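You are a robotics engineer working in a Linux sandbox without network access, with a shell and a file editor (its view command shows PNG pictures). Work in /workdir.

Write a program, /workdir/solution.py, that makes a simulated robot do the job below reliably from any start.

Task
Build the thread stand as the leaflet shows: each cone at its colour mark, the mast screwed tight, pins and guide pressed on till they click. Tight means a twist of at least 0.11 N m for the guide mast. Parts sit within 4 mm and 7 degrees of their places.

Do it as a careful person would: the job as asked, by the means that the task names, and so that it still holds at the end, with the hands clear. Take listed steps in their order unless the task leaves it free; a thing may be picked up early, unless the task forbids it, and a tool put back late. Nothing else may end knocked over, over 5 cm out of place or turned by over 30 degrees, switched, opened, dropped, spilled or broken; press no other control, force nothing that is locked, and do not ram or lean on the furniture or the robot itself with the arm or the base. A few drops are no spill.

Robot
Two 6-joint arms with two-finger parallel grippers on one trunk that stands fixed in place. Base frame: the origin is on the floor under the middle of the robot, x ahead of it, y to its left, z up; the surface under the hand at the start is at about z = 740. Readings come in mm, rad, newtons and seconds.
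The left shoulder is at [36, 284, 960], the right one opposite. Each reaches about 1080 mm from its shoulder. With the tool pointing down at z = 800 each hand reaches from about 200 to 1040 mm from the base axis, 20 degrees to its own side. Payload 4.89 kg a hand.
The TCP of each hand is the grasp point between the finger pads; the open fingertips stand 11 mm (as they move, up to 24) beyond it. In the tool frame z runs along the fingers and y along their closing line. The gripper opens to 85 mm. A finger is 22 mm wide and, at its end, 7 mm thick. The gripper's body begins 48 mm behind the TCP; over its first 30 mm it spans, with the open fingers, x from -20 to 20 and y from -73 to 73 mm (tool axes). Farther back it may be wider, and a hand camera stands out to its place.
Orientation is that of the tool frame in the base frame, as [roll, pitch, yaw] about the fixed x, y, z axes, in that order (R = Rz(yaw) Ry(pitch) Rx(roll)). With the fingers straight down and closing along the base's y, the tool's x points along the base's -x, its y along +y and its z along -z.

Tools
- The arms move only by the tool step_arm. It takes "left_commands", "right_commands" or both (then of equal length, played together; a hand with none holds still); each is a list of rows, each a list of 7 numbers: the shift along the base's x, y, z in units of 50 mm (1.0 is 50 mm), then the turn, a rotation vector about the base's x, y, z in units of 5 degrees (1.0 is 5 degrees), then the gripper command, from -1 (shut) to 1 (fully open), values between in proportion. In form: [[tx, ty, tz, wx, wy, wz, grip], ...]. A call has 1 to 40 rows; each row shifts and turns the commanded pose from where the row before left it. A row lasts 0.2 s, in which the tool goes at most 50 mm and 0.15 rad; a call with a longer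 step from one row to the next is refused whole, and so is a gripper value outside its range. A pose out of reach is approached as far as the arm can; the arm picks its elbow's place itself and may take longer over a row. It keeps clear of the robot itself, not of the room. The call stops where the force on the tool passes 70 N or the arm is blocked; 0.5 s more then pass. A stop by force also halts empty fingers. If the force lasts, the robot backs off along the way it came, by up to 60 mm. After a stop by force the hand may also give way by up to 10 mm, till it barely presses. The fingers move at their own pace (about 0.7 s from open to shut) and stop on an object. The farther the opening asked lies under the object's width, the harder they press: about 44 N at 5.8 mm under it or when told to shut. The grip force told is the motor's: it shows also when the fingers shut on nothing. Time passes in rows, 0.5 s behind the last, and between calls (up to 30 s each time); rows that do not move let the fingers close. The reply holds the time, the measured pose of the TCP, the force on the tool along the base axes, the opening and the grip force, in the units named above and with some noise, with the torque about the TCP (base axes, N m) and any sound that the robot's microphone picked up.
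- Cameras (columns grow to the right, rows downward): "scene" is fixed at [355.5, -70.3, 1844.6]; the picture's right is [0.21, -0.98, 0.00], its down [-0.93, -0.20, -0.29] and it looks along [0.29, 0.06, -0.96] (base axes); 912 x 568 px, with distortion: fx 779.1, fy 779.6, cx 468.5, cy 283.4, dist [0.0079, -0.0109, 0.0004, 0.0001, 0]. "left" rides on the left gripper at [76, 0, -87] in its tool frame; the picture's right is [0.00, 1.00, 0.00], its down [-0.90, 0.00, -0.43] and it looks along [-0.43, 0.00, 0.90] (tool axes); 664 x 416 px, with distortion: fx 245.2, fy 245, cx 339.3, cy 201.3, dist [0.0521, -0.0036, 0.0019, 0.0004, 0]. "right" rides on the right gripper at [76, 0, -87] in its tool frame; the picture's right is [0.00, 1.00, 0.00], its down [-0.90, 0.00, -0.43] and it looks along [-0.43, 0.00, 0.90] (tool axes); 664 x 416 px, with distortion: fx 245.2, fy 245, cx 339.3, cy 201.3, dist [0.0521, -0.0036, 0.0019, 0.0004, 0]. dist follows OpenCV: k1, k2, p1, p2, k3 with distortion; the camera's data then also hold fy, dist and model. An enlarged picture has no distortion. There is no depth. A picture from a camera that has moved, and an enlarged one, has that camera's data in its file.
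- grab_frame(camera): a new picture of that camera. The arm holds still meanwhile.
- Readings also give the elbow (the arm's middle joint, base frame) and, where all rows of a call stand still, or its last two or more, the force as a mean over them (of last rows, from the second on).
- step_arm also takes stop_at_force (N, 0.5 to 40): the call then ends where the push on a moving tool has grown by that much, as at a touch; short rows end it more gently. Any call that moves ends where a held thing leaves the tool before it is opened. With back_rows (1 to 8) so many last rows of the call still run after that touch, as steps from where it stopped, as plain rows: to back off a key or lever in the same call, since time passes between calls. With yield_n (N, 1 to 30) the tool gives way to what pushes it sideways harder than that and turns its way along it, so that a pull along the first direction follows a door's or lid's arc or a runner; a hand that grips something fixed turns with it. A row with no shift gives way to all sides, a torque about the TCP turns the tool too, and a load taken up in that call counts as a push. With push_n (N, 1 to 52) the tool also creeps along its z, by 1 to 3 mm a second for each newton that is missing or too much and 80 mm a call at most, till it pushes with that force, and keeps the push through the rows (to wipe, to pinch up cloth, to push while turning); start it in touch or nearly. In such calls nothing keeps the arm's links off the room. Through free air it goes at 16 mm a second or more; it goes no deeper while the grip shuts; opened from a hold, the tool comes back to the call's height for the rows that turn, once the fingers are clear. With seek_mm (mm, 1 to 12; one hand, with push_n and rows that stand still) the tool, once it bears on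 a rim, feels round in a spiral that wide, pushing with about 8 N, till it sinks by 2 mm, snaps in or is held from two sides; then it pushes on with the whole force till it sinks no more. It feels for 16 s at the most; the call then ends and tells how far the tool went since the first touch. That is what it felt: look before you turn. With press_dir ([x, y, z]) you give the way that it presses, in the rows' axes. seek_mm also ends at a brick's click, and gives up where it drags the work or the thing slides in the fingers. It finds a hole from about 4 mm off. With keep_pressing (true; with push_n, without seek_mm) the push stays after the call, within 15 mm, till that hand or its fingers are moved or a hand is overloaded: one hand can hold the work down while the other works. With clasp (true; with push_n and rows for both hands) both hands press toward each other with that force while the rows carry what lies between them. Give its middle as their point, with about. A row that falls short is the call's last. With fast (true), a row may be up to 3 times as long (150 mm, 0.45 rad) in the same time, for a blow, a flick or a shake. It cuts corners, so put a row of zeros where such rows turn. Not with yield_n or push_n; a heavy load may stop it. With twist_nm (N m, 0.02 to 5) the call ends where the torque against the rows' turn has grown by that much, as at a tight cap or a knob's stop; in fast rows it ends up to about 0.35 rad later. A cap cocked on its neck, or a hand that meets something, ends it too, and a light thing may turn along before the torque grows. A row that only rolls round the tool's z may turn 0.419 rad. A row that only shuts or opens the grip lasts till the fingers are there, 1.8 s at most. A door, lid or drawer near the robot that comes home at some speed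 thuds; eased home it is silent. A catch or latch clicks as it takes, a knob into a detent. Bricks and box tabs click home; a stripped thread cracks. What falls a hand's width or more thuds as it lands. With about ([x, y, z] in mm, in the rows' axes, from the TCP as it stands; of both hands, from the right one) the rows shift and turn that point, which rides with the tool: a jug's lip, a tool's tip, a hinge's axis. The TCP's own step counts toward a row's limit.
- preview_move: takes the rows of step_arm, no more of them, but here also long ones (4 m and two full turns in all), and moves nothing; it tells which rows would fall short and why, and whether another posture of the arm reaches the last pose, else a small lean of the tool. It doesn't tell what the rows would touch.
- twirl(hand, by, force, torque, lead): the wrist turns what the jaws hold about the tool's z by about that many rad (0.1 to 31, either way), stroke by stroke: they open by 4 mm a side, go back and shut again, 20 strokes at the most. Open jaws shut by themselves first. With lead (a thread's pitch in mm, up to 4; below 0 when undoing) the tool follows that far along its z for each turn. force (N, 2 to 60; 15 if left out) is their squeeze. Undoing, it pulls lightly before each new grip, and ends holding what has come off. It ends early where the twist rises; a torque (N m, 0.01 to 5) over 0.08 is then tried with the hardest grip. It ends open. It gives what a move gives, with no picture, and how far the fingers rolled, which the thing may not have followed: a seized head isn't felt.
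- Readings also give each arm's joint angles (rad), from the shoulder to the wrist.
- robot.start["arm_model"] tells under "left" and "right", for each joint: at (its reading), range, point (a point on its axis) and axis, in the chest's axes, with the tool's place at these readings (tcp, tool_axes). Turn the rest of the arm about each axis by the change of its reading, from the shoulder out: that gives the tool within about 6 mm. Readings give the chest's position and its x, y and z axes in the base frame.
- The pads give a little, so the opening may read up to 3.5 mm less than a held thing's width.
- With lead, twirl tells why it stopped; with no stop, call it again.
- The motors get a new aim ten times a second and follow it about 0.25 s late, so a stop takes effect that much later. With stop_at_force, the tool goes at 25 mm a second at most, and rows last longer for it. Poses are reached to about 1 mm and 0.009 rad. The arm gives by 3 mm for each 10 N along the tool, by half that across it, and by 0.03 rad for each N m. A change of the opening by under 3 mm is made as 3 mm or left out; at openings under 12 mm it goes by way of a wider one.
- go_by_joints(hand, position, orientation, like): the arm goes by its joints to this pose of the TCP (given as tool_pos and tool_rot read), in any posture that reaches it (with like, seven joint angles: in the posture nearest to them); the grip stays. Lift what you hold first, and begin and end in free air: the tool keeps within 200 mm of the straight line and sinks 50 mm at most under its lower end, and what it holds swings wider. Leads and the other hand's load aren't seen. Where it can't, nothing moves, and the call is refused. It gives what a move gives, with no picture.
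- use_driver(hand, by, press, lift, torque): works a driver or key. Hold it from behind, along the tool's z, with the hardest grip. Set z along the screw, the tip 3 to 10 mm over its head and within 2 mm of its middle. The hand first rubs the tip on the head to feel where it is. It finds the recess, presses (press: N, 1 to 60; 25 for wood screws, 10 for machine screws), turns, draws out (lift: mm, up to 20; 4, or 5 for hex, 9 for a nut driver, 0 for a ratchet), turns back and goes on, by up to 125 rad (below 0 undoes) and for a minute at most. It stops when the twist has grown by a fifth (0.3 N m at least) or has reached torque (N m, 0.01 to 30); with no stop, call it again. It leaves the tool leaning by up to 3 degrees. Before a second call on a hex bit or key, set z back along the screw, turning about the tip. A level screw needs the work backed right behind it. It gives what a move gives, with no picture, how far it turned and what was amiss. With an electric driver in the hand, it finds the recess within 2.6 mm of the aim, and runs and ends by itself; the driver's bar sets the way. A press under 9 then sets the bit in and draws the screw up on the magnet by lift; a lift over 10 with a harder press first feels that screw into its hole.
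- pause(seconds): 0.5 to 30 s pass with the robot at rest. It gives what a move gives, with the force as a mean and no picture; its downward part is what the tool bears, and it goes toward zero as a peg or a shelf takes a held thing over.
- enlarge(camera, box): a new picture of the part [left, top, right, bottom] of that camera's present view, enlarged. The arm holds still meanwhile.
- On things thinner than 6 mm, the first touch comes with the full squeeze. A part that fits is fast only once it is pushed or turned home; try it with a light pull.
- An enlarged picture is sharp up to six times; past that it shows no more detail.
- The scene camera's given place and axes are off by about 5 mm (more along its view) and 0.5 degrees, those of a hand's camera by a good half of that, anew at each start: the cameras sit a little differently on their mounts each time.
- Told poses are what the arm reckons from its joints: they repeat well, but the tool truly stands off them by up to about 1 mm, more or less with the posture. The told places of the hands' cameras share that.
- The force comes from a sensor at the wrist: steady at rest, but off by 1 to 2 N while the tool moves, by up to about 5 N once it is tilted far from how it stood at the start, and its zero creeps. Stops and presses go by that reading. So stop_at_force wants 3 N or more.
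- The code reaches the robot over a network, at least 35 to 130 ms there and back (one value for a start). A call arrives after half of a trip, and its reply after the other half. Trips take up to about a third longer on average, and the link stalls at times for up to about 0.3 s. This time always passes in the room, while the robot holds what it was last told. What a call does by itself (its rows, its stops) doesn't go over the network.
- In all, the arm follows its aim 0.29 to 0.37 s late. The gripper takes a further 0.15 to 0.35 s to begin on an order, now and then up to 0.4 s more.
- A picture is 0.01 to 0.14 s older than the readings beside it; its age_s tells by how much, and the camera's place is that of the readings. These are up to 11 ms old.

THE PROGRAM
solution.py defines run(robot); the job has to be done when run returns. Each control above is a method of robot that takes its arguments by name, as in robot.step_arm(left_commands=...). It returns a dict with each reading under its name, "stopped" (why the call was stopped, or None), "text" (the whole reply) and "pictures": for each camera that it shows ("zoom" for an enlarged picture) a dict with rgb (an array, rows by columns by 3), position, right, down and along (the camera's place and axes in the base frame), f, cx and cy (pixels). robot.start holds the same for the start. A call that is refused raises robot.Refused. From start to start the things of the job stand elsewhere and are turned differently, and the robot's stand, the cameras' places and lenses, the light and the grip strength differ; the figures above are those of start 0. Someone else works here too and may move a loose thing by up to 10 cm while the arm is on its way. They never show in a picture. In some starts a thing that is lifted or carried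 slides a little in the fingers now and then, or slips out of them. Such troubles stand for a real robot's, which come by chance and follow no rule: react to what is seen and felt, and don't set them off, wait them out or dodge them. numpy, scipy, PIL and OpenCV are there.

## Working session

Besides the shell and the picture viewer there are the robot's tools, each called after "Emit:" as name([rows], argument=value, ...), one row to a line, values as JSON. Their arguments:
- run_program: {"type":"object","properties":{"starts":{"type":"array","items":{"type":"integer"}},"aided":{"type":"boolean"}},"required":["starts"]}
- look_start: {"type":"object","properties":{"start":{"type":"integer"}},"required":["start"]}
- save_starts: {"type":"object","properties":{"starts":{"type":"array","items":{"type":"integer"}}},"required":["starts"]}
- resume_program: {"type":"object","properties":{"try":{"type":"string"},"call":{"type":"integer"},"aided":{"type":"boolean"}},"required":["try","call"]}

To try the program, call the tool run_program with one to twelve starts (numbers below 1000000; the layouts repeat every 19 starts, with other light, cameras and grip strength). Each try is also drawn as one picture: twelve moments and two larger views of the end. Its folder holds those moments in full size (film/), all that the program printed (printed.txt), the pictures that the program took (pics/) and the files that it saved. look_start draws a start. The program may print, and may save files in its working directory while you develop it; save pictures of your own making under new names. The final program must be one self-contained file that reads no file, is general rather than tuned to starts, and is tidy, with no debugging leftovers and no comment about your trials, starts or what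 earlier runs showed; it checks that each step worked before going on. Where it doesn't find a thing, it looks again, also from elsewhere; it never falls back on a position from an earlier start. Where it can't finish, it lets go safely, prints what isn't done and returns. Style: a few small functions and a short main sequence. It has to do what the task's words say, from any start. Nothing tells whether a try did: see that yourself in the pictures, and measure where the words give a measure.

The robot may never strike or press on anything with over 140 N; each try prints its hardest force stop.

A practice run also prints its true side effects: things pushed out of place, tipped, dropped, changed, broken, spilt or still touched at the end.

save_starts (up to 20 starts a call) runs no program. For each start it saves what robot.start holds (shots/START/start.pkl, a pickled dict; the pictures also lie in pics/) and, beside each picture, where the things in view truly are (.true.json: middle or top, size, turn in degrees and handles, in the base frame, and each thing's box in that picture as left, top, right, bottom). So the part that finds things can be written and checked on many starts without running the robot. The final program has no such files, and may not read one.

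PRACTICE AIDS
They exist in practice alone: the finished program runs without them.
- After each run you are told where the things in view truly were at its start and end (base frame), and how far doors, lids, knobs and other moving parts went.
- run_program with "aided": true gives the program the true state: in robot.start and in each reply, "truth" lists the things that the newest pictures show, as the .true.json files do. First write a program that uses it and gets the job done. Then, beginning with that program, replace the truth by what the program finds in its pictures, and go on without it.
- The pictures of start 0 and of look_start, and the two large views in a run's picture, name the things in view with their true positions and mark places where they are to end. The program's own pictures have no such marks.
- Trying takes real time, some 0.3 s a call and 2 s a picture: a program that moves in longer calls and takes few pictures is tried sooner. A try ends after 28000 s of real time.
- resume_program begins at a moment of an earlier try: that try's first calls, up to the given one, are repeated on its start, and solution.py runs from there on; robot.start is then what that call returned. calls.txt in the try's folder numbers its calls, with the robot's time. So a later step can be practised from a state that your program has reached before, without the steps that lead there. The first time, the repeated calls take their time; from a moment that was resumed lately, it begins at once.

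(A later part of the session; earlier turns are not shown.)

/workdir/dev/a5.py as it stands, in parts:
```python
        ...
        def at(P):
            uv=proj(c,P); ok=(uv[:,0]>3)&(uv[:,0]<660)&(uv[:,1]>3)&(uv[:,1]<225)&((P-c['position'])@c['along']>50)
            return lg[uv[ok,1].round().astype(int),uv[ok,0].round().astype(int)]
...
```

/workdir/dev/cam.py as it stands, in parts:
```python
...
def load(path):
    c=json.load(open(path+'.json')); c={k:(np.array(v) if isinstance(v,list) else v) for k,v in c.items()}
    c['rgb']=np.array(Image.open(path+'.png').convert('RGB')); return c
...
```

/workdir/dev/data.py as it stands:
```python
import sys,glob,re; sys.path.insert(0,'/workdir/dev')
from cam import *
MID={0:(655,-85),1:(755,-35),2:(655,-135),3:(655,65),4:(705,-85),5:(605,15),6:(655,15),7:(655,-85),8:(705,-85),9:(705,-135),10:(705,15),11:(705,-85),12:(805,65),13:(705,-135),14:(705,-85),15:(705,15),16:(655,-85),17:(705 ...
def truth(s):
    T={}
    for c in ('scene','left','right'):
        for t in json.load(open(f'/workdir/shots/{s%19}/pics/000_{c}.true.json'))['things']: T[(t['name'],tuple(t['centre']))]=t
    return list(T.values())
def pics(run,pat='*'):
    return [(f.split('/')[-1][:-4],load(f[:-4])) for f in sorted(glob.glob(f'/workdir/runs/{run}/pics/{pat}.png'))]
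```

```bash
cd /workdir && cat > dev/p1_see.py <<'EOF'
"""Builds the thread stand: pins, dishes, pads, holders, mast, cones and guide, in the leaflet's order.

Lengths are in mm and angles in degrees. A thing's place is the middle of its underside.
A hand's pose is (x, y, z, yaw, tilt, roll); with no tilt and roll the fingers point straight down.
"""
from dataclasses import dataclass, field
from functools import cached_property
from itertools import product

import cv2
import numpy as np
from scipy.optimize import least_squares
from scipy.spatial.transform import Rotation

TABLE_Z, PLATE_Z = 740.0, 761.0
UP = np.array([0.0, 0.0, 1.0])
RANDOM = np.random.default_rng(0)


class Trouble(Exception):
    """A step did not work."""


def turn(yaw):
    return Rotation.from_euler("z", yaw, degrees=True)


def spun(points, yaws):
    """The points turned about z by each of the yaws: an array of yaws by points by 3."""
    angle = np.radians(yaws)[:, None]
    cos, sin, (x, y, z) = np.cos(angle), np.sin(angle), np.asarray(points, float).T
    return np.stack([cos * x - sin * y, sin * x + cos * y, z + 0 * cos], -1)


def apart(a, b):
    """The level distance between two places."""
    return float(np.hypot(a[0] - b[0], a[1] - b[1]))


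def wrapped(angle):
    return (angle + 180) % 360 - 180


@dataclass(eq=False)
class Thing:
    kind: str
    place: np.ndarray
    rot: Rotation = field(default_factory=Rotation.identity)
    score: float = 1.0
    colour: str = ""

    @property
    def yaw(self):
        return self.rot.as_euler("ZYX", degrees=True)[0]

    def at(self, points):
        return self.place + self.rot.apply(points)


# ---------------------------------------------------------------- what the things look like

TABLE, FELT, WOOD, YELLOW, RED, BLUE, DARK, PALE, OTHER = (1 << bit for bit in range(9))
GREY, THREAD = DARK | PALE, YELLOW | RED | BLUE
SOLID = FELT | WOOD | THREAD | GREY | OTHER
COLOURS = {"yellow": YELLOW, "red": RED, "blue": BLUE}
HOLES = np.array([[0, 95, 21], [0, 0, 21], [0, -95, 21]], float)
MARKS = HOLES + [-43, 0, 0]
STUD = np.array([72, 0, 21], float)
RACK_PINS, RACK_MAST = [[75, 0, 6], [27, 0, 6], [-21, 0, 6]], [-75, 0, 6]


def grid(xs, ys, zs):
    return np.array(list(product(xs, ys, zs)), float)


def ring(radii, z, count=12):
    return spun(grid(radii, [0], [z]), np.arange(count) * 360 / count).reshape(-1, 3)


def around(points, radius):
    return (np.asarray(points)[:, None] + ring([radius], 0, 4)).reshape(-1, 3)


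# Each kind is a list of tests (points, colours they should show). The first list is laid out with x pointing
# away from the camera, the second is tried at each of the yaws.
PATTERNS = {
    "dish": ([(grid([0], [17], [5]), DARK), (ring([35, 40], 5), TABLE), (ring([14, 20, 26], 7), DARK)], [], []),
    "pad": ([(grid([0], [16], [8]), FELT), (ring([12, 17, 22], 8), FELT), (ring([31, 36], 4), TABLE)], [], []),
    "holder": ([(grid([0], [0], [40]), GREY), (grid([-16, 0, 16], [-28, 28], [20]), TABLE), (ring([11], 40), PALE),
                (ring([3], 40, 6), DARK), (np.r_[grid([-28], [-9, 9], [0]), grid([26], [-9, 9], [40])], TABLE),
                (np.r_[grid([-19], [-6, 6], [2]), grid([0], [-17, 17], [4, 16])], SOLID)], [], []),
    "cone": ([(grid([0], [0], [110]), GREY), (grid([0], [-19, 19], [20, 45, 70, 90]), THREAD),
              (ring([4, 9], 110, 8), GREY), (grid([-22], [-8, 0, 8], [14]), THREAD),
              (np.r_[grid([0], [-35, 35], [10, 50, 90]), grid([-36], [-10, 10], [0])], TABLE | FELT | WOOD | GREY)],
             [], []),
    "guide": ([(grid([0], [0], [26]), GREY), (ring([24], 13), TABLE), (ring([9], 26, 8), GREY)],
              [(grid([-71], [-50, 50], [8]), GREY), (grid([-75, -67], [-80, -60, -30, 30, 60, 80], [8]), GREY),
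               (grid([-86, -56], [-100, -70, -40, 40, 70, 100], [6]), TABLE), (grid([-30, -45], [0], [8]), GREY)],
              np.arange(-180, 180, 3)),
    "rack": ([(grid([0], [20], [26]), WOOD), (ring([22], 26), WOOD)],
             [(grid([-98, -50, 0, 50, 98], [-26, 26], [26]), WOOD),
              (np.r_[grid([-90, -30, 30, 90], [-46, 46], [13]), grid([-116, 116], [-20, 0, 20], [13])], TABLE | GREY)],
             np.arange(-180, 0, 2)),
    "plate": ([(grid([0], [0], [21]), GREY), (ring([24], 21, 6), PALE), (ring([43], 21, 24), PALE | THREAD)],
              [(MARKS[1:2], THREAD), (around(MARKS, 3), THREAD), (around(HOLES, 2), DARK),
               (np.r_[around(HOLES, 13), grid([30, 80], [-125, -50, 50, 125], [21])], PALE)],
              np.arange(-20, 21, 2)),
    "leaflet": ([(grid([6], [0], [8]), GREY), (ring([14], 0, 8), TABLE | GREY), (grid([-12], [-4, 4], [0]), TABLE)],
                [(grid([6], np.arange(-200, 201, 40), [8]), GREY), (grid([-7], np.arange(-200, 201, 40), [0]), TABLE),
                 (grid([6], [-222, 222], [4]), TABLE), (grid([6], [-200, 200], [8]), GREY)],
                np.arange(-20, 21, 1)),
}

# Edges: level circles (x, y, z, radius, side), where side 1 shows only toward the camera and -1 only away from it,
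# and the flanks of round shafts (low z, its radius, high z, its radius).
OUTLINES = {
    "hole": ([(0, 0, 0, 6.2, 0)], []),
    "mark": ([(0, 0, 0, 7.8, 0)], []),
    "pin": ([(0, 0, 105, 4, 0), (0, 0, 0, 6, 1)], [(2, 6, 96, 6)]),
    "mast": ([(0, 0, 190, 5.5, 0), (0, 0, 188.5, 7, 0), (0, 0, 0, 10.5, 1), (0, 0, 26, 10.5, 0)], [(30, 7, 186, 7)]),
    "dish": ([(0, 0, 10, 29, 0), (0, 0, 0, 29, 1), (0, 0, 0, 7, -1), (0, 0, 3, 7, 0)], []),
    "pad": ([(0, 0, 8, 25.5, 0), (0, 0, 0, 25.5, 1), (0, 0, 0, 7, -1), (0, 0, 8, 7, 0)], []),
    "holder": ([(0, 0, 40, 7, 0), (0, 0, 40, 7, 0), (0, 0, 0, 21.5, 1), (0, 0, 3, 21.5, 1)], []),
    "cone": ([(0, 0, 110, 12, 0), (0, 0, 110, 14, 0), (0, 0, 0, 29, 1)], [(10, 27, 92, 22)]),
    "guide": ([(0, 0, 26, 13, 0), (-71, 0, 11, 3, 0), (-71, 95, 11, 3, 0), (-71, -95, 11, 3, 0)], []),
}


# ---------------------------------------------------------------- seeing

def fingertip(opening):
    """How far the fingertips stand beyond the TCP."""
    return np.interp(opening, [0, 30, 50, 60, 70, 85], [24, 23.8, 21.3, 19.1, 16.5, 11.3])


class View:
    """A hand camera's picture. mount corrects the camera's told pose: its shift and turn, then the arm's shift."""

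    def __init__(self, picture, tool_place, tool_rot, opening, mount):
        self.picture, self.tool_place, self.tool_rot, self.opening = picture, tool_place, tool_rot, opening
        self.told = Rotation.from_matrix([picture["right"], picture["down"], picture["along"]]).as_matrix()
        self.focal = np.array([picture["f"], picture.get("fy", picture["f"])])
        self.centre = np.array([picture["cx"], picture["cy"]])
        self.lens = np.array(picture.get("dist", np.zeros(5)), float)
        self.size = np.array(picture["rgb"].shape[1::-1])
        self.remount(mount)

    def remount(self, mount):
        self.place = self.picture["position"] + mount[:3] @ self.told + mount[6:9]
        self.axes = Rotation.from_rotvec(mount[3:6], degrees=True).as_matrix() @ self.told
        return self

    def pixels(self, points):
        local = (points - self.place) @ self.axes.T
        x, y = (np.clip(local[..., i] / np.maximum(local[..., 2], 1e-3), -2, 2) for i in (0, 1))
        (k1, k2, p1, p2, k3), r2 = self.lens, x * x + y * y
        gain = 1 + r2 * (k1 + r2 * (k2 + r2 * k3))
        bent = [x * gain + 2 * p1 * x * y + p2 * (r2 + 2 * x * x), y * gain + 2 * p2 * x * y + p1 * (r2 + 2 * y * y)]
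        return np.stack(bent, -1) * self.focal + self.centre

    def behind_hand(self, points, margin=0.0):
        """Whether the fingers or the palm hide these points."""
        to_tool = self.tool_rot.as_matrix()
        eye, ray = (self.place - self.tool_place) @ to_tool, (points - self.place) @ to_tool
        hidden = np.zeros(points.shape[:-1], bool)
        for x, end, gap in ((11, fingertip(self.opening), self.opening / 2), (-11, fingertip(self.opening),
                                                                              self.opening / 2), (20, -46, -1)):
            share = (x - eye[0]) / np.minimum(ray[..., 0], -1e-6)
            y, z = eye[1] + share * ray[..., 1], eye[2] + share * ray[..., 2]
            hidden |= (share < 1) & (z < end + margin) & (abs(y) > gap - margin)
        return hidden

    def shows(self, points):
        pixels = self.pixels(points)
        return ((pixels > 2) & (pixels < self.size - 3)).all(-1) & ~self.behind_hand(points, 1)

    @cached_property
    def logs(self):
        return np.log(cv2.GaussianBlur(np.float32(self.picture["rgb"]), (0, 0), 0.8) + 8)

    @cached_property
    def paint(self):
        """Each pixel's colour class, judged against the table's own colour; 0 where the hand is in the way."""
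        slopes = (np.dstack(np.meshgrid(*map(np.arange, self.size))) - self.centre) / self.focal
        slopes /= 1 + self.lens[0] * 0.85 * (slopes ** 2).sum(-1, keepdims=True)
        seen = ~self.behind_hand(self.place + 1000 * (slopes @ self.axes[:2] + self.axes[2]), 5)
        red, light, blue = self.logs[..., 0] - self.logs[..., 1], self.logs[..., 1], self.logs[..., 2] - self.logs[..., 1]
        green = -np.maximum(red, blue)
        table = seen & (green > 0.7 * np.percentile(green[seen], 85))
        red, blue = red - np.median(red[table]), blue - np.median(blue[table])
        table = seen & (abs(red) < 0.06) & (abs(blue) < 0.06)
        sums = [cv2.blur(np.float32(image), (121, 121)) for image in (light * table, table)]
        light = light - (sums[0] + 0.02 * np.median(light[table])) / (sums[1] + 0.02)
        grey = (red + blue > 0.1) & (red > 0.03) & (red < 0.36) & (blue > -0.06) & (blue < 0.36)
        paint = np.select([(red > 0.6) & (blue > -0.15), (red > 0.15) & (blue < -0.45), (red > 0.2) & (blue < -0.08),
                           (blue > 0.36) & (red < 0.1), (red < -0.17) & (blue < 0.05), grey,
                           (abs(red) < 0.17) & (abs(blue) < 0.17) & (light > -0.9)],
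                          [RED, YELLOW, WOOD, BLUE, FELT, DARK * (light < -0.1) + PALE * (light > -0.4), TABLE], OTHER)
        return np.pad(paint * seen, 1).astype(np.uint16)

    def paint_at(self, points):
        pixels = np.clip(self.pixels(points) + 1.5, 0, self.size + 1).astype(int)
        return self.paint[pixels[..., 1], pixels[..., 0]]

    @cached_property
    def edges(self):
        """Edge strength with its doubled direction, from widely to finely blurred."""
        logs = cv2.GaussianBlur(self.logs, (0, 0), 1.0)
        dx, dy = cv2.Sobel(logs, cv2.CV_32F, 1, 0), cv2.Sobel(logs, cv2.CV_32F, 0, 1)
        doubled = np.dstack([(dx * dx - dy * dy).sum(-1), 2 * (dx * dy).sum(-1)])
        size = np.sqrt(np.linalg.norm(doubled, axis=-1, keepdims=True)) + 1e-6
        doubled /= size * (size + 4 * np.median(size))
        return {blur: cv2.GaussianBlur(doubled, (0, 0), blur) * np.float32(np.hypot(1, blur / 3)) for blur in (8, 4, 2, 1)}


def sift(view, tests, places, yaws, scores):
    """Multiplies the scores by the share of each test that holds, and keeps the poses that still may be right."""
    for points, colours in tests:
        paint = view.paint_at(places[:, None] + spun(points, yaws))
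        seen = (paint > 0).sum(1)
        scores = scores * (paint & colours > 0).sum(1) / np.maximum(seen, 0.8 * len(points))
        good = scores > 0.3
        places, yaws, scores = places[good], yaws[good], scores[good]
    return places, yaws, scores


def find(view, kind, area):
    """The things of this kind that stand on the table within area (x0, x1, y0, y1), the best match first."""
    facing, turned, tried = PATTERNS[kind]
    places = np.stack(np.meshgrid(np.arange(*area[:2], 3.0), np.arange(*area[2:], 3.0), TABLE_Z), -1).reshape(-1, 3)
    away = (places - view.place).T
    near = np.hypot(*away[:2]) < -1.4 * away[2]
    places, yaws, scores = sift(view, facing, places[near], np.degrees(np.arctan2(away[1], away[0]))[near], 1.0)
    if turned:
        places, yaws, scores = sift(view, turned, places.repeat(len(tried), 0), np.tile(tried, len(places)),
                                    scores.repeat(len(tried)))
    things = []
    while len(scores):
        best = scores.argmax()
        distance, swing = np.linalg.norm(places - places[best], axis=1), wrapped(yaws - yaws[best])
        peak = (distance < 15) & (scores > 0.9 * scores[best]) & ((abs(swing) < 15) | (not turned))
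        yaw = yaws[best] + swing[peak].mean() if turned else 0
        things.append(Thing(kind, places[peak].mean(0), turn(yaw), scores[best]))
        places, yaws, scores = places[distance > 45], yaws[distance > 45], scores[distance > 45]
    return things


def colour_at(view, points):
    paint = view.paint_at(points)
    return max(COLOURS, key=lambda name: (paint == COLOURS[name]).sum())


def outline(kind, eye):
    """Points on the edges that a thing shows to an eye (in its own axes), and the edges' directions there."""
    circles, flanks = OUTLINES[kind]
    points, directions = [], []
    for x, y, z, radius, side in circles:
        out = ring([1], 0, 36)
        rim = [x, y, z] + radius * out
        shown = side * ((eye - rim) * out).sum(1) >= 0
        points.append(rim[shown])
        directions.append(np.cross(UP, out)[shown])
    for low, low_radius, high, high_radius in flanks:
        reach = np.hypot(*eye[:2])
        for sign in (-1, 1) if reach > 1.5 * low_radius else ():
            out = turn(sign * np.degrees(np.arccos(low_radius / reach))).apply([eye[0] / reach, eye[1] / reach, 0])
            points.append(np.linspace(out * low_radius + UP * low, out * high_radius + UP * high, 24))
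            directions.append(np.gradient(points[-1], axis=0))
    return np.concatenate(points), np.concatenate(directions)


def edge_meter(view, thing, changed, change, scale):
    """A function that tells how well the thing's outline, after changes near this one, lies on the view's edges."""
    now = changed(change)
    points, directions = outline(thing.kind, now.rot.inv().apply(view.place - now.place))
    points, directions = points * scale, directions * scale
    shown = view.shows(now.at(points))
    points, directions = points[shown], directions[shown]
    if len(points) < 6:
        return lambda changes, blur: np.zeros((len(changes), 0))
    pixels = view.pixels(now.at(points))
    along = (view.pixels(now.at(points + 0.1 * directions)) - pixels) @ [1, 1j]
    across = -along ** 2 / abs(along) ** 2
    slopes = np.array([view.pixels(changed(change + step).at(points)) - pixels for step in 0.01 * np.eye(6)]) / 0.01

    def meter(changes, blur):
        moved = np.float32(pixels + np.tensordot(changes - change, slopes, 1))
        found = cv2.remap(view.edges[blur], moved, None, cv2.INTER_LINEAR)
        return found[..., 0] * across.real + found[..., 1] * across.imag
    return meter


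def fit(views, thing, spread, axes=Rotation.identity(), pivot=0.0, scale=1.0):
    """The thing with its outline laid on the views' edges. spread says how far it may be shifted along and turned
    about the axes; it turns about the point at the height pivot."""
    middle = thing.at(UP * pivot)

    def changed(change):
        rot = Rotation.from_rotvec(axes.apply(change[3:] * spread[3:]), degrees=True) * thing.rot
        return Thing(thing.kind, middle + axes.apply(change[:3] * spread[:3]) - rot.apply(UP * pivot), rot,
                     colour=thing.colour)

    spread, best, cover = np.array(spread, float), np.zeros(6), np.eye(6)
    for blur in (8, 4, 2, 1):
        meters = [edge_meter(view, thing, changed, best, scale) for view in views]
        for count in (1500 if blur == 8 else 300, 300, 300, 300, 300):
            changes = np.r_[[best], RANDOM.multivariate_normal(best, cover, count)]
            found = np.hstack([meter(changes, blur) for meter in meters])
            scores = found.sum(1) / max(found.shape[1], 20)
            elite = changes[np.argsort(0.004 * (changes ** 2).sum(1) - scores)[:25]]
            cover = 0.3 * cover + (elite - elite[0]).T @ (elite - elite[0]) / 25
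            best = elite[0] if blur > 1 else elite.mean(0)
    fitted = changed(best)
    fitted.score = float(scores[0])
    return fitted
EOF
cat > dev/off.py <<'EOF'
import sys; sys.path.insert(0,'/workdir/dev')
from p1_see import *
import data, glob, pickle
from PIL import Image
np.set_printoptions(suppress=True,precision=2,linewidth=170)
NOM=np.array([[0,1,0],[-.9026,0,-.4306],[-.4306,0,.9026]])
def mk(path,opening=85,mount=np.zeros(9),side='left'):
    c=data.load(path.replace('.png',''))
    told=np.array([c['right'],c['down'],c['along']]); R=Rotation.from_matrix(told.T@NOM)
    return View(c,c['position']-R.apply([76.2,0,-86.2])+mount[6:9],R,opening,mount)
PAL={0:(0,0,0),TABLE:(120,200,140),FELT:(0,100,0),WOOD:(190,120,40),YELLOW:(255,255,0),RED:(255,0,0),BLUE:(0,0,255),DARK:(60,60,60),PALE:(255,255,255),GREY:(160,160,160),OTHER:(255,0,255)}
def painted(v):
    o=np.zeros(v.paint.shape+(3,),np.uint8)
    for k,c in PAL.items(): o[v.paint==k]=c
    return o[1:-1,1:-1]
def draw(v,th,img=None,scale=1,col=(255,0,255)):
    img=v.picture['rgb'].copy() if img is None else img
    p,_=outline(th.kind,th.rot.inv().apply(v.place-th.place)); P=th.at(p*scale); P=P[v.shows(P)]
    for u in v.pixels(P): cv2.circle(img,(int(u[0]*16),int(u[1]*16)),20,col,-1,cv2.LINE_AA,4)
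    return img
def sheet(imgs,cols,out='/workdir/view/m.png',f=1):
    imgs=[cv2.resize(i,None,fx=f,fy=f,interpolation=cv2.INTER_AREA) for i in imgs]
    while len(imgs)%cols: imgs.append(imgs[0]*0)
    Image.fromarray(np.vstack([np.hstack(imgs[i:i+cols]) for i in range(0,len(imgs),cols)])).save(out)
def files(run,pat='*'): return sorted(glob.glob(f'/workdir/runs/{run}/pics/{pat}.png'))
EOF
cat > dev/t1.py <<'EOF'
from off import *
ims=[]
for s in (0,1,2,3,4,5,6,7,8,9,10,12):
    L=files(f'006_start{s}','*left'); R=files(f'006_start{s}','*right')
    v=mk(L[1] if s%2 else R[1]); ims+=[v.picture['rgb'],painted(v)]
sheet(ims,4,f=.72)
EOF
cd dev && time python3 t1.py
```

```text
real	0m2.815s
user	0m2.694s
sys	0m0.280s
```

View /workdir/view/m.png

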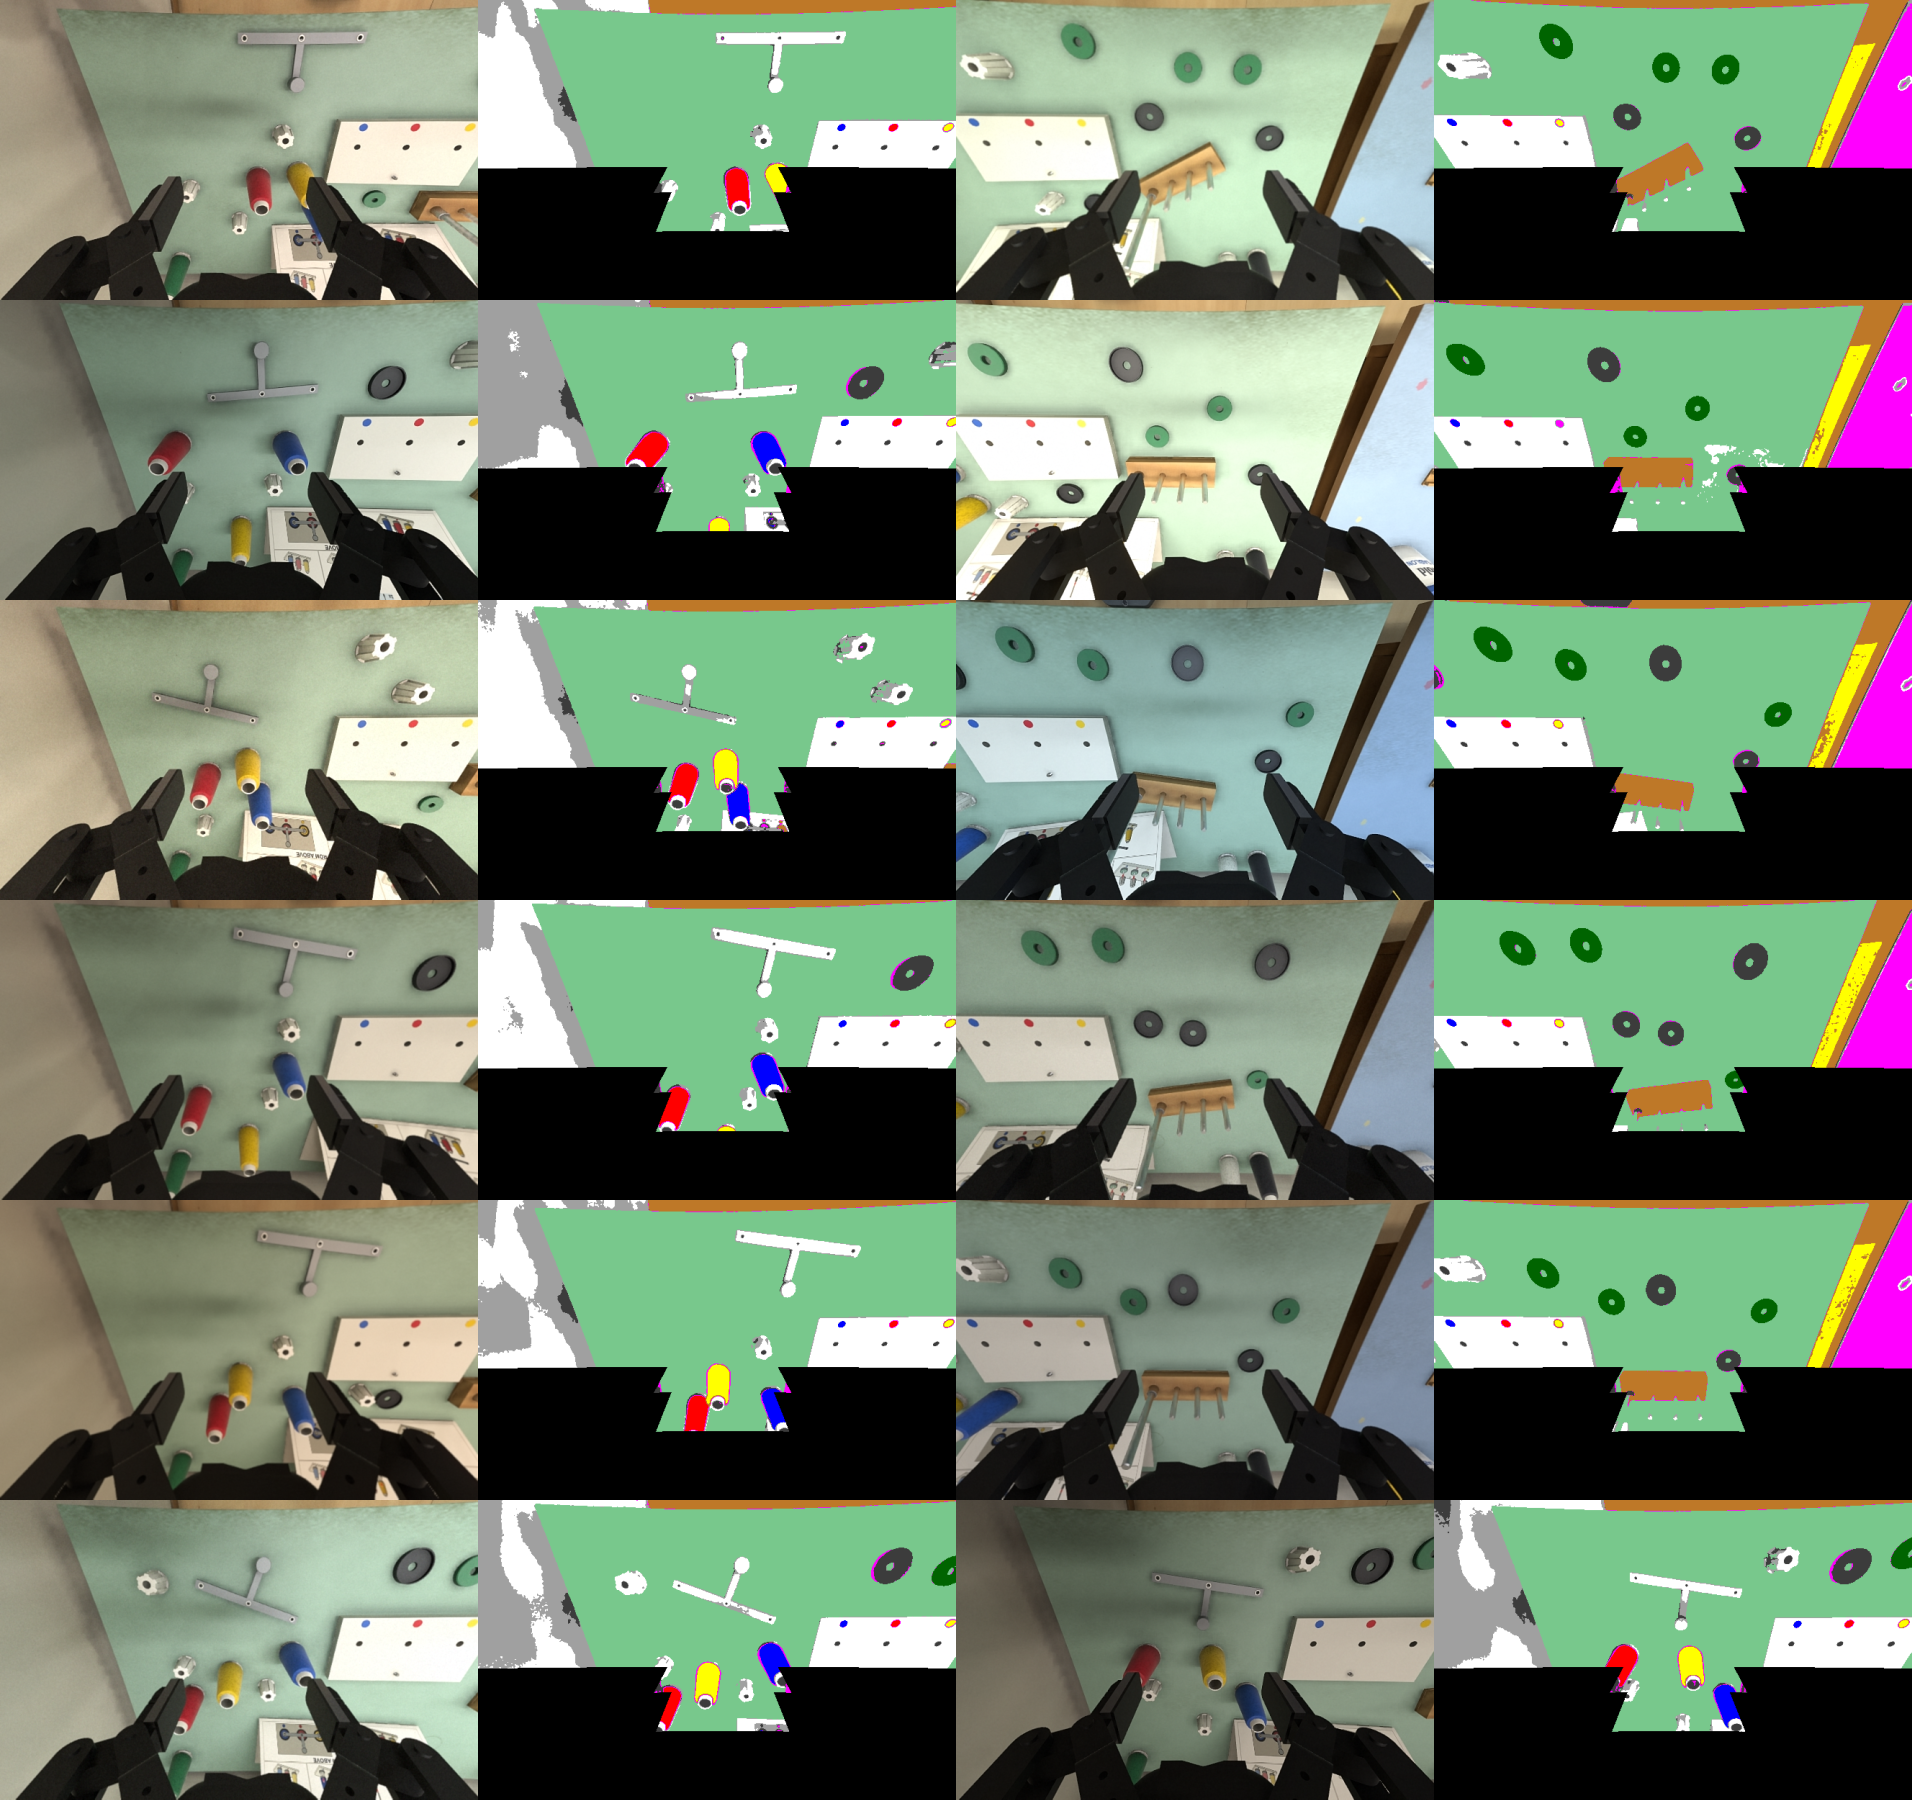

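```bash
cd /workdir/dev && python3 - <<'EOF'
s=open('p1_see.py').read()
s=s.replace('''        for x, end, gap in ((11, fingertip(self.opening), self.opening / 2), (-11, fingertip(self.opening),
                                                                              self.opening / 2), (20, -46, -1)):
''','''        for x, end, gap in [(x, fingertip(self.opening), self.opening / 2) for x in (11, 0, -11)] + [(20, -46, -1)]:
''')
a=s.index("        grey = (red + blue > 0.1)"); b=s.index("    def paint_at")
s=s[:a]+'''        grey = (red + blue > 0.1) & (red > 0.03) & (red < 0.36) & (blue > -0.06) & (blue < 0.36)
        rules = [((red > 0.6) & (blue > -0.15), RED), ((blue < -0.25) & (red > 0) & (red < -0.7 * blue), YELLOW),
                 ((red > 0.2) & (blue < -0.08), WOOD), ((blue > 0.36) & (red < 0.1), BLUE),
                 ((red < -0.17) & (blue < 0.05), FELT), (light < -0.9, DARK), (grey & glare, TABLE | PALE),
                 (grey, DARK * (light < -0.1) + PALE * (light > -0.4)), ((abs(red) < 0.17) & (abs(blue) < 0.17), TABLE)]
        return np.pad(np.select(*zip(*rules), OTHER) * seen, 1).astype(np.uint16)

'''+s[b:]
s=s.replace('''        table = seen & (green > 0.7''','''        glare = (light > np.log(255)) & (green > 0.04)
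        table = seen & (green > 0.7''')
open('p1_see.py','w').write(s)
EOF
cat > t2.py <<'EOF'
from off import *
import time, collections
NAME={'dish':'spool dish','pad':'felt pad','holder':'cone holder','cone':'thread cone','guide':'thread guide','rack':'pin block'}
tp=collections.defaultdict(list); fp=collections.defaultdict(list); T0=collections.defaultdict(float); n=0
for s in (0,1,2,3,4,5,6,7,8,9,10,12):
    T=data.truth(s); m=np.array(data.MID[s]); area=(m[0]-230,m[0]+350,m[1]-610,m[1]+610); best={}; pl=[]; lf=[]
    for side in ('left','right'):
      for i,f in enumerate(files(f'006_start{s}','*'+side)[:9]):
        v=mk(f); t=time.time(); v.paint; T0['paint']+=time.time()-t; n+=1
        for k in PATTERNS:
            t=time.time(); F=find(v,k,area); T0[k]+=time.time()-t
            if k=='plate': pl+=[(i,*(x.place[:2]-m).round(),round(x.yaw),round(x.score,1)) for x in F]; continue
            if k=='leaflet': lf+=[(i,*(x.place[:2]-m).round(),round(x.yaw),round(x.score,1)) for x in F if x.score>.5]; continue
            for x in F:
                c=[t for t in T if NAME[k] in t['name']]
                ctr=x.at([-38,0,0]) if k=='guide' else x.place
                d=[apart(ctr,t['centre']) for t in c]
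                if d and min(d)<18:
                    tp[k].append((x.score,min(d))); key=(k,tuple(c[np.argmin(d)]['centre']))
                    if 1<=i<=4: best[key]=max(best.get(key,0),x.score)
                elif x.score>.45: fp[k].append((s,f[-13:-4],(x.place[:2]-m).round().tolist(),round(x.score,2)))
    miss=[(k,(np.array(t['centre'][:2])-m).tolist(),round(best.get((k,tuple(t['centre'])),0),2)) for k in NAME for t in T if NAME[k] in t['name'] and best.get((k,tuple(t['centre'])),0)<.75]
    print(s,'weak',miss); 
    if len(sys.argv)>1: print('  plate',np.array(pl).tolist()); print('  leaf',np.array(lf).tolist())
for k in NAME: a=np.array(tp[k]); print(k,len(a),'score',np.percentile(a[:,0],[10,50,90]),'err',np.percentile(a[:,1],[50,90,100]),'FP',len(fp[k]),fp[k][:14])
print({k:round(t/n,3) for k,t in T0.items()})
EOF
time python3 t2.py 1 | sed 's/np.float64//g; s/\.0\b//g' | cut -c1-700
```

```text
0 weak []
  plate [[0, -4, 0, 0, 1], [1, -5, 3, 0, 1], [1, -7, -92, 0, 0.4], [4, -3, -3, 0, 1], [4, 1, 92, -4, 0.3], [7, 1, -1, -1, 1], [7, 2, -94, 0, 0.6], [7, 3, 93, -1, 0.3], [8, -3, 1, -1, 1], [8, 0, 94, -2, 0.5], [8, -4, -94, 0, 0.4], [0, 4, 3, 0, 1], [0, 5, 95, -2, 0.6], [0, 7, -91, 4, 0.3], [1, 4, 4, 0, 1], [1, 6, 99, -1, 0.4], [4, 3, 2, 0, 1], [7, 1, 4, 0, 1], [7, 0, -90, 0, 0.6], [7, 3, 100, -2, 0.4], [8, 1, -1, 0, 1], [8, 2, 95, 0, 0.6], [8, 3, -96, 2, 0.5]]
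  leaf [[2, 218, 173, 2, 0.5], [3, 235, -55, 3, 1], [3, 235, -12, 0, 0.7], [4, -50, -72, 4, 0.7], [2, 241, -146, 4, 0.7], [3, 239, -49, 4, 1], [3, 233, 25, 2, 0.9], [3, 241, -164, 4, 0.7], [3, 244, 68, -2, 0.6], [4, -45, -64, 4, 0.7], [4, -56, 56, 4, 0.6]]
1 weak []
  plate [[0, -4, -0, 0, 1], [0, -2, -94, 0, 0.4], [0, -3, 94, 0, 0.3], [1, -4, 0, 0, 1], [1, -4, -96, 0, 0.4], [4, -4, -2, 0, 1], [7, -2, -3, 0, 1], [7, -2, -98, 0, 0.5], [7, -0, 91, 0, 0.4], [8, -1, 3, 0, 1], [8, -0, 97, 0, 0.5], [8, -2, -92, -1, 0.3], [0, -1, -3, 0, 1], [1, 0, -8, 0, 0.9], [1, -0, 86, 0, 0.4], [4, 1, -1, 1, 1], [7, 2, 1, 0, 0.9], [7, 2, -92, 0, 0.5], [7, 2, 95, 0, 0.4], [8, -0, -1, 0, 1], [8, -0, 94, 0, 0.5]]
  leaf [[0, -16, 400, -17, 0.6], [3, 235, -4, 2, 1], [3, 224, 156, 1, 0.7], [3, 234, 208, -3, 0.7], [3, 240, 0, 2, 1]]
2 weak [('cone', [8, -480], (0.35))]
  plate [[0, 2, -2, 0, 1], [1, 2, -2, 0, 1], [1, 2, -97, 0, 0.4], [4, 1, 0, 0, 1], [7, 1, 0, 0, 1], [7, 2, -94, 1, 0.6], [7, 3, 94, -2, 0.4], [8, 1, -0, 0, 1], [8, 2, 95, 0, 0.5], [8, 2, -96, 0, 0.4], [0, -2, -2, 0, 1], [0, -0, 89, -1, 0.6], [1, -3, -3, 0, 1], [1, -3, 91, 0, 0.4], [4, -1, 1, 0, 1], [7, -2, -3, 0, 1], [7, -2, -97, 0, 0.5], [7, -1, 92, -1, 0.4], [8, 2, 0, 0, 1], [8, 3, 93, -1, 0.5], [8, 2, -96, 0, 0.4]]
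  leaf [[0, -53, 53, 7, 0.5], [3, 197, -81, 2, 1], [6, 193, -70, 1, 1], [6, 202, 32, -4, 0.6], [6, 202, -29, -3, 0.5], [3, 195, -68, 1, 1], [4, -58, 76, 0, 0.7], [6, 192, -67, 1, 1]]
3 weak []
  plate [[0, 1, 8, 0, 0.8], [1, 1, 10, 1, 0.9], [1, 2, -84, 0, 0.4], [4, 0, 1, 0, 0.8], [4, -2, 95, 2, 0.3], [7, -1, 0, 1, 0.8], [7, -0, -93, 0, 0.5], [7, 1, 92, -2, 0.4], [8, 2, -1, 0, 0.8], [8, 2, 92, 0, 0.5], [8, 2, -94, 0, 0.4], [0, 1, 0, 0, 1], [1, -0, 1, 0, 1], [1, 0, 96, 0, 0.4], [4, 1, 2, 0, 1], [7, -1, 2, 0, 1], [7, 0, -92, 1, 0.5], [7, 0, 98, -1, 0.4], [8, 1, -2, 0, 1], [8, 1, 94, 0, 0.6], [8, 3, -95, 2, 0.5]]
  leaf [[3, 234, 4, -1, 1], [3, 232, -121, 1, 0.7], [3, 232, 173, 1, 0.6], [3, 229, 47, -18, 0.5], [4, -53, 62, 0, 0.8], [4, -53, 137, -1, 0.8], [4, -50, -79, 2, 0.7], [0, -52, -91, 0, 0.7], [1, -50, -97, 0, 0.6], [2, 232, -100, 1, 0.7], [3, 232, 4, -1, 1], [3, 230, -112, 0, 0.7], [3, 244, 41, -7, 0.5], [4, -54, -89, 1, 0.7]]
4 weak []
  plate [[1, -2, -3, 0, 1], [1, -3, -99, -1, 0.4], [4, 0, -3, 0, 1], [7, 3, 2, 0, 1], [7, 2, -91, 0, 0.6], [7, 6, 98, -1, 0.4], [8, -3, -1, -1, 1], [8, -1, 93, -1, 0.5], [8, -3, -96, 0, 0.4], [0, -3, -2, 0, 0.8], [1, -2, -5, -1, 1], [1, -4, 90, 1, 0.4], [4, -2, 0, 0, 1], [7, -0, -3, -1, 1], [7, -0, -98, 0, 0.5], [7, 1, 90, -1, 0.3], [8, -0, 3, 0, 1], [8, -0, 97, 0, 0.5], [8, -0, -91, 0, 0.4]]
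  leaf [[1, -56, 110, -1, 0.6], [3, 225, -128, -6, 1], [3, 220, -220, -3, 0.7], [4, -56, -128, 1, 0.6], [4, -56, 113, -1, 0.6], [0, -56, -100, 2, 0.6], [0, -59, 107, 0, 0.5], [1, -55, -124, 1, 0.6], [2, 225, -117, -6, 1], [2, 220, -236, -2, 0.6], [3, 224, -124, -6, 1], [3, 220, -226, -2, 0.6], [4, -58, -124, 1, 0.6]]
5 weak []
  plate [[0, -0, 0, 0, 1], [0, -0, -95, 0, 0.3], [0, 1, 92, -1, 0.3], [1, 1, 0, 0, 1], [1, -0, -96, 0, 0.4], [4, -0, 0, 0, 1], [7, 0, -1, 0, 1], [7, 1, -96, 0, 0.5], [7, -0, 94, 0, 0.3], [8, 1, 2, 0, 1], [8, 2, 96, -1, 0.6], [8, 4, -94, 4, 0.5], [0, -0, -6, 0, 1], [0, -0, 90, 0, 0.5], [1, -0, -6, 0, 1], [1, -0, 90, 0, 0.4], [4, -2, -2, 0, 1], [7, 3, -4, -1, 1], [7, 4, -98, 1, 0.5], [7, 3, 90, 0, 0.3], [8, -2, 1, 0, 1], [8, -0, 95, -2, 0.6], [8, -1, -92, 1, 0.3]]
  leaf [[2, 229, 29, 9, 0.6], [3, 228, 16, 8, 1], [3, 202, 186, 7, 0.7], [3, 235, 53, 2, 0.5], [3, 253, -232, 7, 0.5], [4, -56, -60, -2, 0.7], [3, 227, 16, 8, 1], [3, 252, -232, 7, 0.5], [4, -59, -58, -1, 0.8]]
6 weak []
  plate [[0, -3, 1, 0, 1], [0, -2, -93, 1, 0.6], [0, -3, 95, -1, 0.3], [1, -3, 2, 0, 1], [1, -4, -92, 0, 0.4], [4, -2, 0, -1, 1], [7, -1, -3, 0, 1], [7, -0, -97, 0, 0.5], [7, -0, 92, 0, 0.3], [8, 1, 1, 0, 1], [8, 2, 95, -1, 0.6], [8, 3, -93, 2, 0.4], [0, 0, 0, -1, 1], [0, 1, -95, 1, 0.3], [1, -0, 0, 0, 1], [1, 1, 94, -1, 0.4], [4, -0, 0, 0, 1], [7, -1, 0, -1, 1], [7, -0, -93, 0, 0.6], [7, -1, 97, 1, 0.4], [8, 1, 0, 0, 1], [8, 3, 93, -2, 0.6], [8, 1, -95, 0, 0.4]]
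  leaf [[2, 232, 75, -5, 0.6], [3, 231, 64, -5, 1], [4, -50, -63, 3, 0.7], [3, 231, 65, -5, 1], [3, 241, 101, -9, 0.7], [4, -50, -59, 2, 0.8], [4, -47, 56, -2, 0.6]]
7 weak []
  plate [[1, 2, -2, 0, 1], [1, 2, -98, 0, 0.4], [4, 1, -0, 0, 1], [4, 2, -96, 1, 0.4], [7, 1, 2, 0, 1], [7, 1, -94, 0, 0.5], [7, 3, 95, -3, 0.5], [8, 1, -2, 0, 1], [8, 3, 92, -2, 0.6], [8, -0, -98, 0, 0.5], [0, 2, -6, 0, 1], [0, 4, -97, 3, 0.4], [1, 1, -5, 0, 1], [1, 1, -103, -1, 0.5], [1, 2, 89, -1, 0.4], [4, 2, -4, 0, 1], [4, 2, -98, 0, 0.4], [7, 3, 0, 0, 1], [7, 4, -94, 1, 0.6], [7, 6, 94, -3, 0.5], [8, -2, -3, 0, 1], [8, 1, 89, -1, 0.6], [8, -4, -98, -1, 0.5]]
  leaf [[0, -49, 40, 1, 0.9], [0, -48, 116, -2, 0.8], [1, -44, 119, -3, 0.7], [3, 250, -38, 0, 1], [3, 260, -1, -6, 0.6], [4, -47, -125, 4, 0.6], [0, -38, -142, 6, 0.7], [1, -47, -121, 3, 0.6], [2, 249, -215, 2, 0.6], [3, 251, -37, 0, 1], [3, 259, -1, -5, 0.6], [3, 241, -228, -1, 0.5], [4, -48, 120, -3, 0.7]]
8 weak []
  plate [[0, -4, 2, 0, 1], [0, -4, -93, 0, 0.3], [1, -4, 4, 0, 1], [1, -4, -92, 0, 0.4], [4, -3, 1, 0, 1], [7, -0, -2, 0, 1], [7, -1, -96, 0, 0.5], [7, 1, 92, -2, 0.4], [8, 1, 4, -1, 1], [8, 2, 98, -1, 0.6], [8, 0, -92, 0, 0.4], [0, -4, -1, 0, 0.3], [1, -5, -1, 0, 1], [1, -4, 93, 0, 0.4], [4, -2, 1, 1, 1], [7, -0, -2, 0, 1], [7, 0, -95, 1, 0.5], [7, 0, 93, -1, 0.3], [8, 0, 2, 1, 1], [8, -1, 96, 0, 0.5], [8, 2, -92, 2, 0.4]]
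  leaf [[3, 224, -7, 1, 1], [3, 217, 125, 0, 0.8], [3, 223, 173, -2, 0.7], [2, 223, -208, 2, 0.6], [3, 225, -7, 2, 1], [3, 235, 29, -4, 0.5]]
9 weak []
  plate [[0, -5, -2, 0, 0.6], [1, -4, -2, 0, 1], [1, -3, -98, 0, 0.4], [4, -4, -3, 0, 1], [4, -4, -98, 1, 0.3], [7, 1, -5, 0, 1], [7, 2, -98, 1, 0.6], [7, 2, 89, -1, 0.4], [8, -1, 3, 0, 1], [8, -2, 98, 0, 0.5], [8, -0, -91, 0, 0.3], [0, -3, 0, 0, 1], [0, -4, -95, 0, 0.3], [1, -4, -2, 0, 1], [1, -3, 91, 0, 0.4], [1, -2, -94, 0, 0.3], [4, -3, 1, 0, 1], [4, -4, -94, 0, 0.3], [7, -2, -2, 0, 1], [7, -2, -96, 1, 0.5], [7, -2, 92, 0, 0.4], [8, -0, 1, 0, 1], [8, 1, 96, -1, 0.5], [8, 2, -92, 2, 0.4]]
  leaf [[3, 234, -36, -1, 0.9], [4, -58, -63, 1, 0.8], [0, -56, -58, 0, 0.8], [2, 228, -214, 0, 0.6], [3, 235, -26, -2, 1], [4, -58, -61, 0, 0.8]]
10 weak [('holder', [60, -467], (0.41)), ('cone', [30, -227], 0)]
  plate [[0, -3, -3, 0, 1], [0, -0, -98, 2, 0.4], [0, -2, 89, -2, 0.3], [1, -2, -3, 0, 1], [1, -2, -98, 0, 0.4], [4, -2, -2, 0, 1], [4, -3, -99, -1, 0.3], [7, 3, -1, 0, 1], [7, 4, -95, 1, 0.6], [7, 5, 95, -1, 0.4], [8, -5, 2, 0, 1], [8, -2, -92, 3, 0.5], [8, -4, 95, 0, 0.5], [1, 4, -2, 0, 1], [1, 5, 91, 0, 0.4], [4, 4, 0, 0, 1], [4, 4, -94, 0, 0.3], [7, 1, 3, 0, 1], [7, 2, -91, 0, 0.5], [7, 2, 97, 0, 0.5], [8, 3, -3, 0, 1], [8, 3, 90, 0, 0.5], [8, 4, -97, 2, 0.5]]
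  leaf [[3, 237, -96, -1, 1], [4, -58, -72, -2, 0.8], [0, -49, -60, -1, 0.8], [2, 244, -84, -2, 0.6], [3, 244, -90, -1, 1], [4, -51, -64, -1, 0.8]]
12 weak [('cone', [36, -448], (0.73))]
  plate [[1, -1, 5, 1, 1], [1, -0, -88, 0, 0.4], [4, -1, 2, 1, 1], [7, 1, -2, 0, 1], [7, 3, -94, 2, 0.6], [7, -0, 92, 0, 0.3], [8, -0, 4, 1, 1], [8, 1, 96, -1, 0.6], [8, 3, -91, 3, 0.4], [1, 0, -3, 0, 1], [1, 1, 91, 0, 0.4], [3, 3, -0, 0, 1], [4, 2, -0, 0, 1], [7, 1, -1, 0, 1], [7, 2, -95, 1, 0.5], [7, 1, 92, -1, 0.3], [8, 2, -0, 0, 1], [8, 3, 94, 0, 0.5], [8, 2, -95, 0, 0.4]]
  leaf [[3, 241, -32, -1, 1], [3, 240, -157, 1, 0.8], [3, 229, -115, -2, 0.7], [3, 252, 163, -6, 0.6], [4, -52, -134, 2, 0.6], [0, -49, -131, 1, 0.6], [0, -50, 68, -1, 0.6], [1, -51, -130, 2, 0.6], [2, 239, -117, -1, 0.8], [2, 247, -40, -4, 0.6], [3, 235, -136, -1, 0.8], [3, 241, -34, 0, 0.6], [4, -50, -136, 2, 0.6]]
dish 220 score [0.83 1.   1.  ] err [ 4.03  8.72 17.55] FP 16 [(0, '070_right', [-133, -236], (0.53)), (1, '032_right', [-2, 454], (0.69)), (2, '025_right', [-154, 31], (0.48)), (4, '025_right', [-82, -406], (0.46)), (5, '/008_left', [180, 378], (0.55)), (5, '/010_left', [-83, -304], (0.51)), (5, '032_right', [-85, -279], (0.46)), (6, '027_right', [168, -115], (0.45)), (7, '/020_left', [7, -198], (0.46)), (7, '042_right', [4, -200], (0.46)), (8, '/008_left', [151, 464], (0.49)), (8, '027_right', [137, -47], (0.49)), (9, '/008_left', [55, 425], (0.52)), (9, '025_right', [-136, -35], (0.49))]
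pad 214 score [0.86 1.   1.  ] err [ 4.27  8.85 17.46] FP 6 [(1, '000_right', [-139, 395], (0.83)), (1, '032_right', [-130, 384], (0.46)), (1, '034_right', [-140, 285], (0.83)), (3, '/000_left', [-140, -20], (0.58)), (7, '025_right', [-157, 31], (0.47)), (12, '025_right', [-152, 41], (0.62))]
holder 190 score [0.5  0.97 1.  ] err [ 3.18  6.08 10.  ] FP 1 [(3, '/010_left', [139, 2], (0.5))]
cone 101 score [0.66 1.   1.  ] err [ 4.12  7.81 14.56] FP 0 []Traceback (most recent call last):
  File "/workdir/dev/t2.py", line 25, in <module>
    for k in NAME: a=np.array(tp[k]); print(k,len(a),'score',np.percentile(a[:,0],[10,50,90]),'err',np.percentile(a[:,1],[50,90,100]),'FP',len(fp[k]),fp[k][:14])
                                                                           ~^^^^^
IndexError: too many indices for array: array is 1-dimensional, but 2 were indexed

real	2m39.439s
user	2m24.041s
sys	0m14.975s
```

```bash
cd /workdir/dev && python3 - <<'EOF'
from off import *
import time
for s in (0,1,2,4,7,12):
    print(s,[(t['name'][:9],t['centre'],t['size'],t['yaw']) for t in data.truth(s) if 'guide' in t['name'] or 'block' in t['name']])
    m=np.array(data.MID[s]); area=(m[0]-230,m[0]+350,m[1]-610,m[1]+610)
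    for k,f in (('guide',files(f'006_start{s}','*right')[1]),('rack',files(f'006_start{s}','*left')[2])):
        v=mk(f); t=time.time(); v.paint; t1=time.time(); F=find(v,k,area); print('  ',k,[(x.place[:2].round(),round(x.yaw),round(x.score,2)) for x in F],round(t1-t,2),round(time.time()-t1,2))
for k in PATTERNS:
    t=time.time(); find(v,k,area); print(k,round(time.time()-t,3))
EOF
```

```text
0 [('guide mas', [813.0, 32.0, 841.0], [22.0, 21.0, 190.0], -89.0)]
   guide [(array([ 534., -317.]), -1, np.float64(0.92)), (array([ 608., -209.]), -138, np.float64(0.3))] 0.09 0.32
   rack [(array([811., 109.]), -88, np.float64(0.82)), (array([810.,  63.]), -91, np.float64(0.52)), (array([795., 153.]), -112, np.float64(0.51)), (array([809.,  16.]), -90, np.float64(0.32))] 0.07 0.53
1 [('guide mas', [881.0, 181.0, 841.0], [22.0, 21.0, 190.0], -59.0)]
   guide [(array([ 584., -490.]), -140, np.float64(0.92))] 0.07 0.23
   rack [(array([863., 210.]), -59, np.float64(0.71)), (array([836., 252.]), -58, np.float64(0.7)), (array([886., 171.]), -55, np.float64(0.46))] 0.06 0.38
2 [('guide mas', [778.0, 103.0, 841.0], [22.0, 21.0, 190.0], -105.0)]
   guide [(array([ 486., -442.]), -175, np.float64(0.92)), (array([ 611., -268.]), -135, np.float64(0.3))] 0.06 0.27
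   rack [(array([798., 175.]), -104, np.float64(0.92)), (array([811., 218.]), -107, np.float64(0.63)), (array([782., 130.]), -105, np.float64(0.58))] 0.06 0.44
4 [('guide mas', [796.0, 99.0, 841.0], [22.0, 21.0, 190.0], -90.0)]
   guide [(array([ 564., -468.]), 166, np.float64(0.92))] 0.06 0.25
   rack [(array([799., 173.]), -91, np.float64(0.92)), (array([798., 126.]), -91, np.float64(0.71)), (array([800., 218.]), -90, np.float64(0.63)), (array([800.,  82.]), -90, np.float64(0.34))] 0.06 0.58
7 [('guide mas', [820.0, 146.0, 841.0], [22.0, 21.0, 190.0], -81.0)]
   guide [(array([ 539., -410.]), 3, np.float64(0.92))] 0.06 0.18
   rack [(array([811., 219.]), -83, np.float64(1.0)), (array([806., 265.]), -82, np.float64(0.57)), (array([821., 155.]), -82, np.float64(0.55))] 0.06 0.45
12 [('guide mas', [961.0, 294.0, 841.0], [22.0, 21.0, 190.0], -81.0)]
   guide [(array([ 760., -260.]), -8, np.float64(0.92))] 0.07 0.27
   rack [(array([948., 368.]), -83, np.float64(1.0)), (array([940., 414.]), -81, np.float64(0.63)), (array([962., 304.]), -77, np.float64(0.55))] 0.07 0.42
dish 0.02
pad 0.015
holder 0.024
cone 0.02
guide 0.159
rack 0.581
plate 0.047
leaflet 0.172
```

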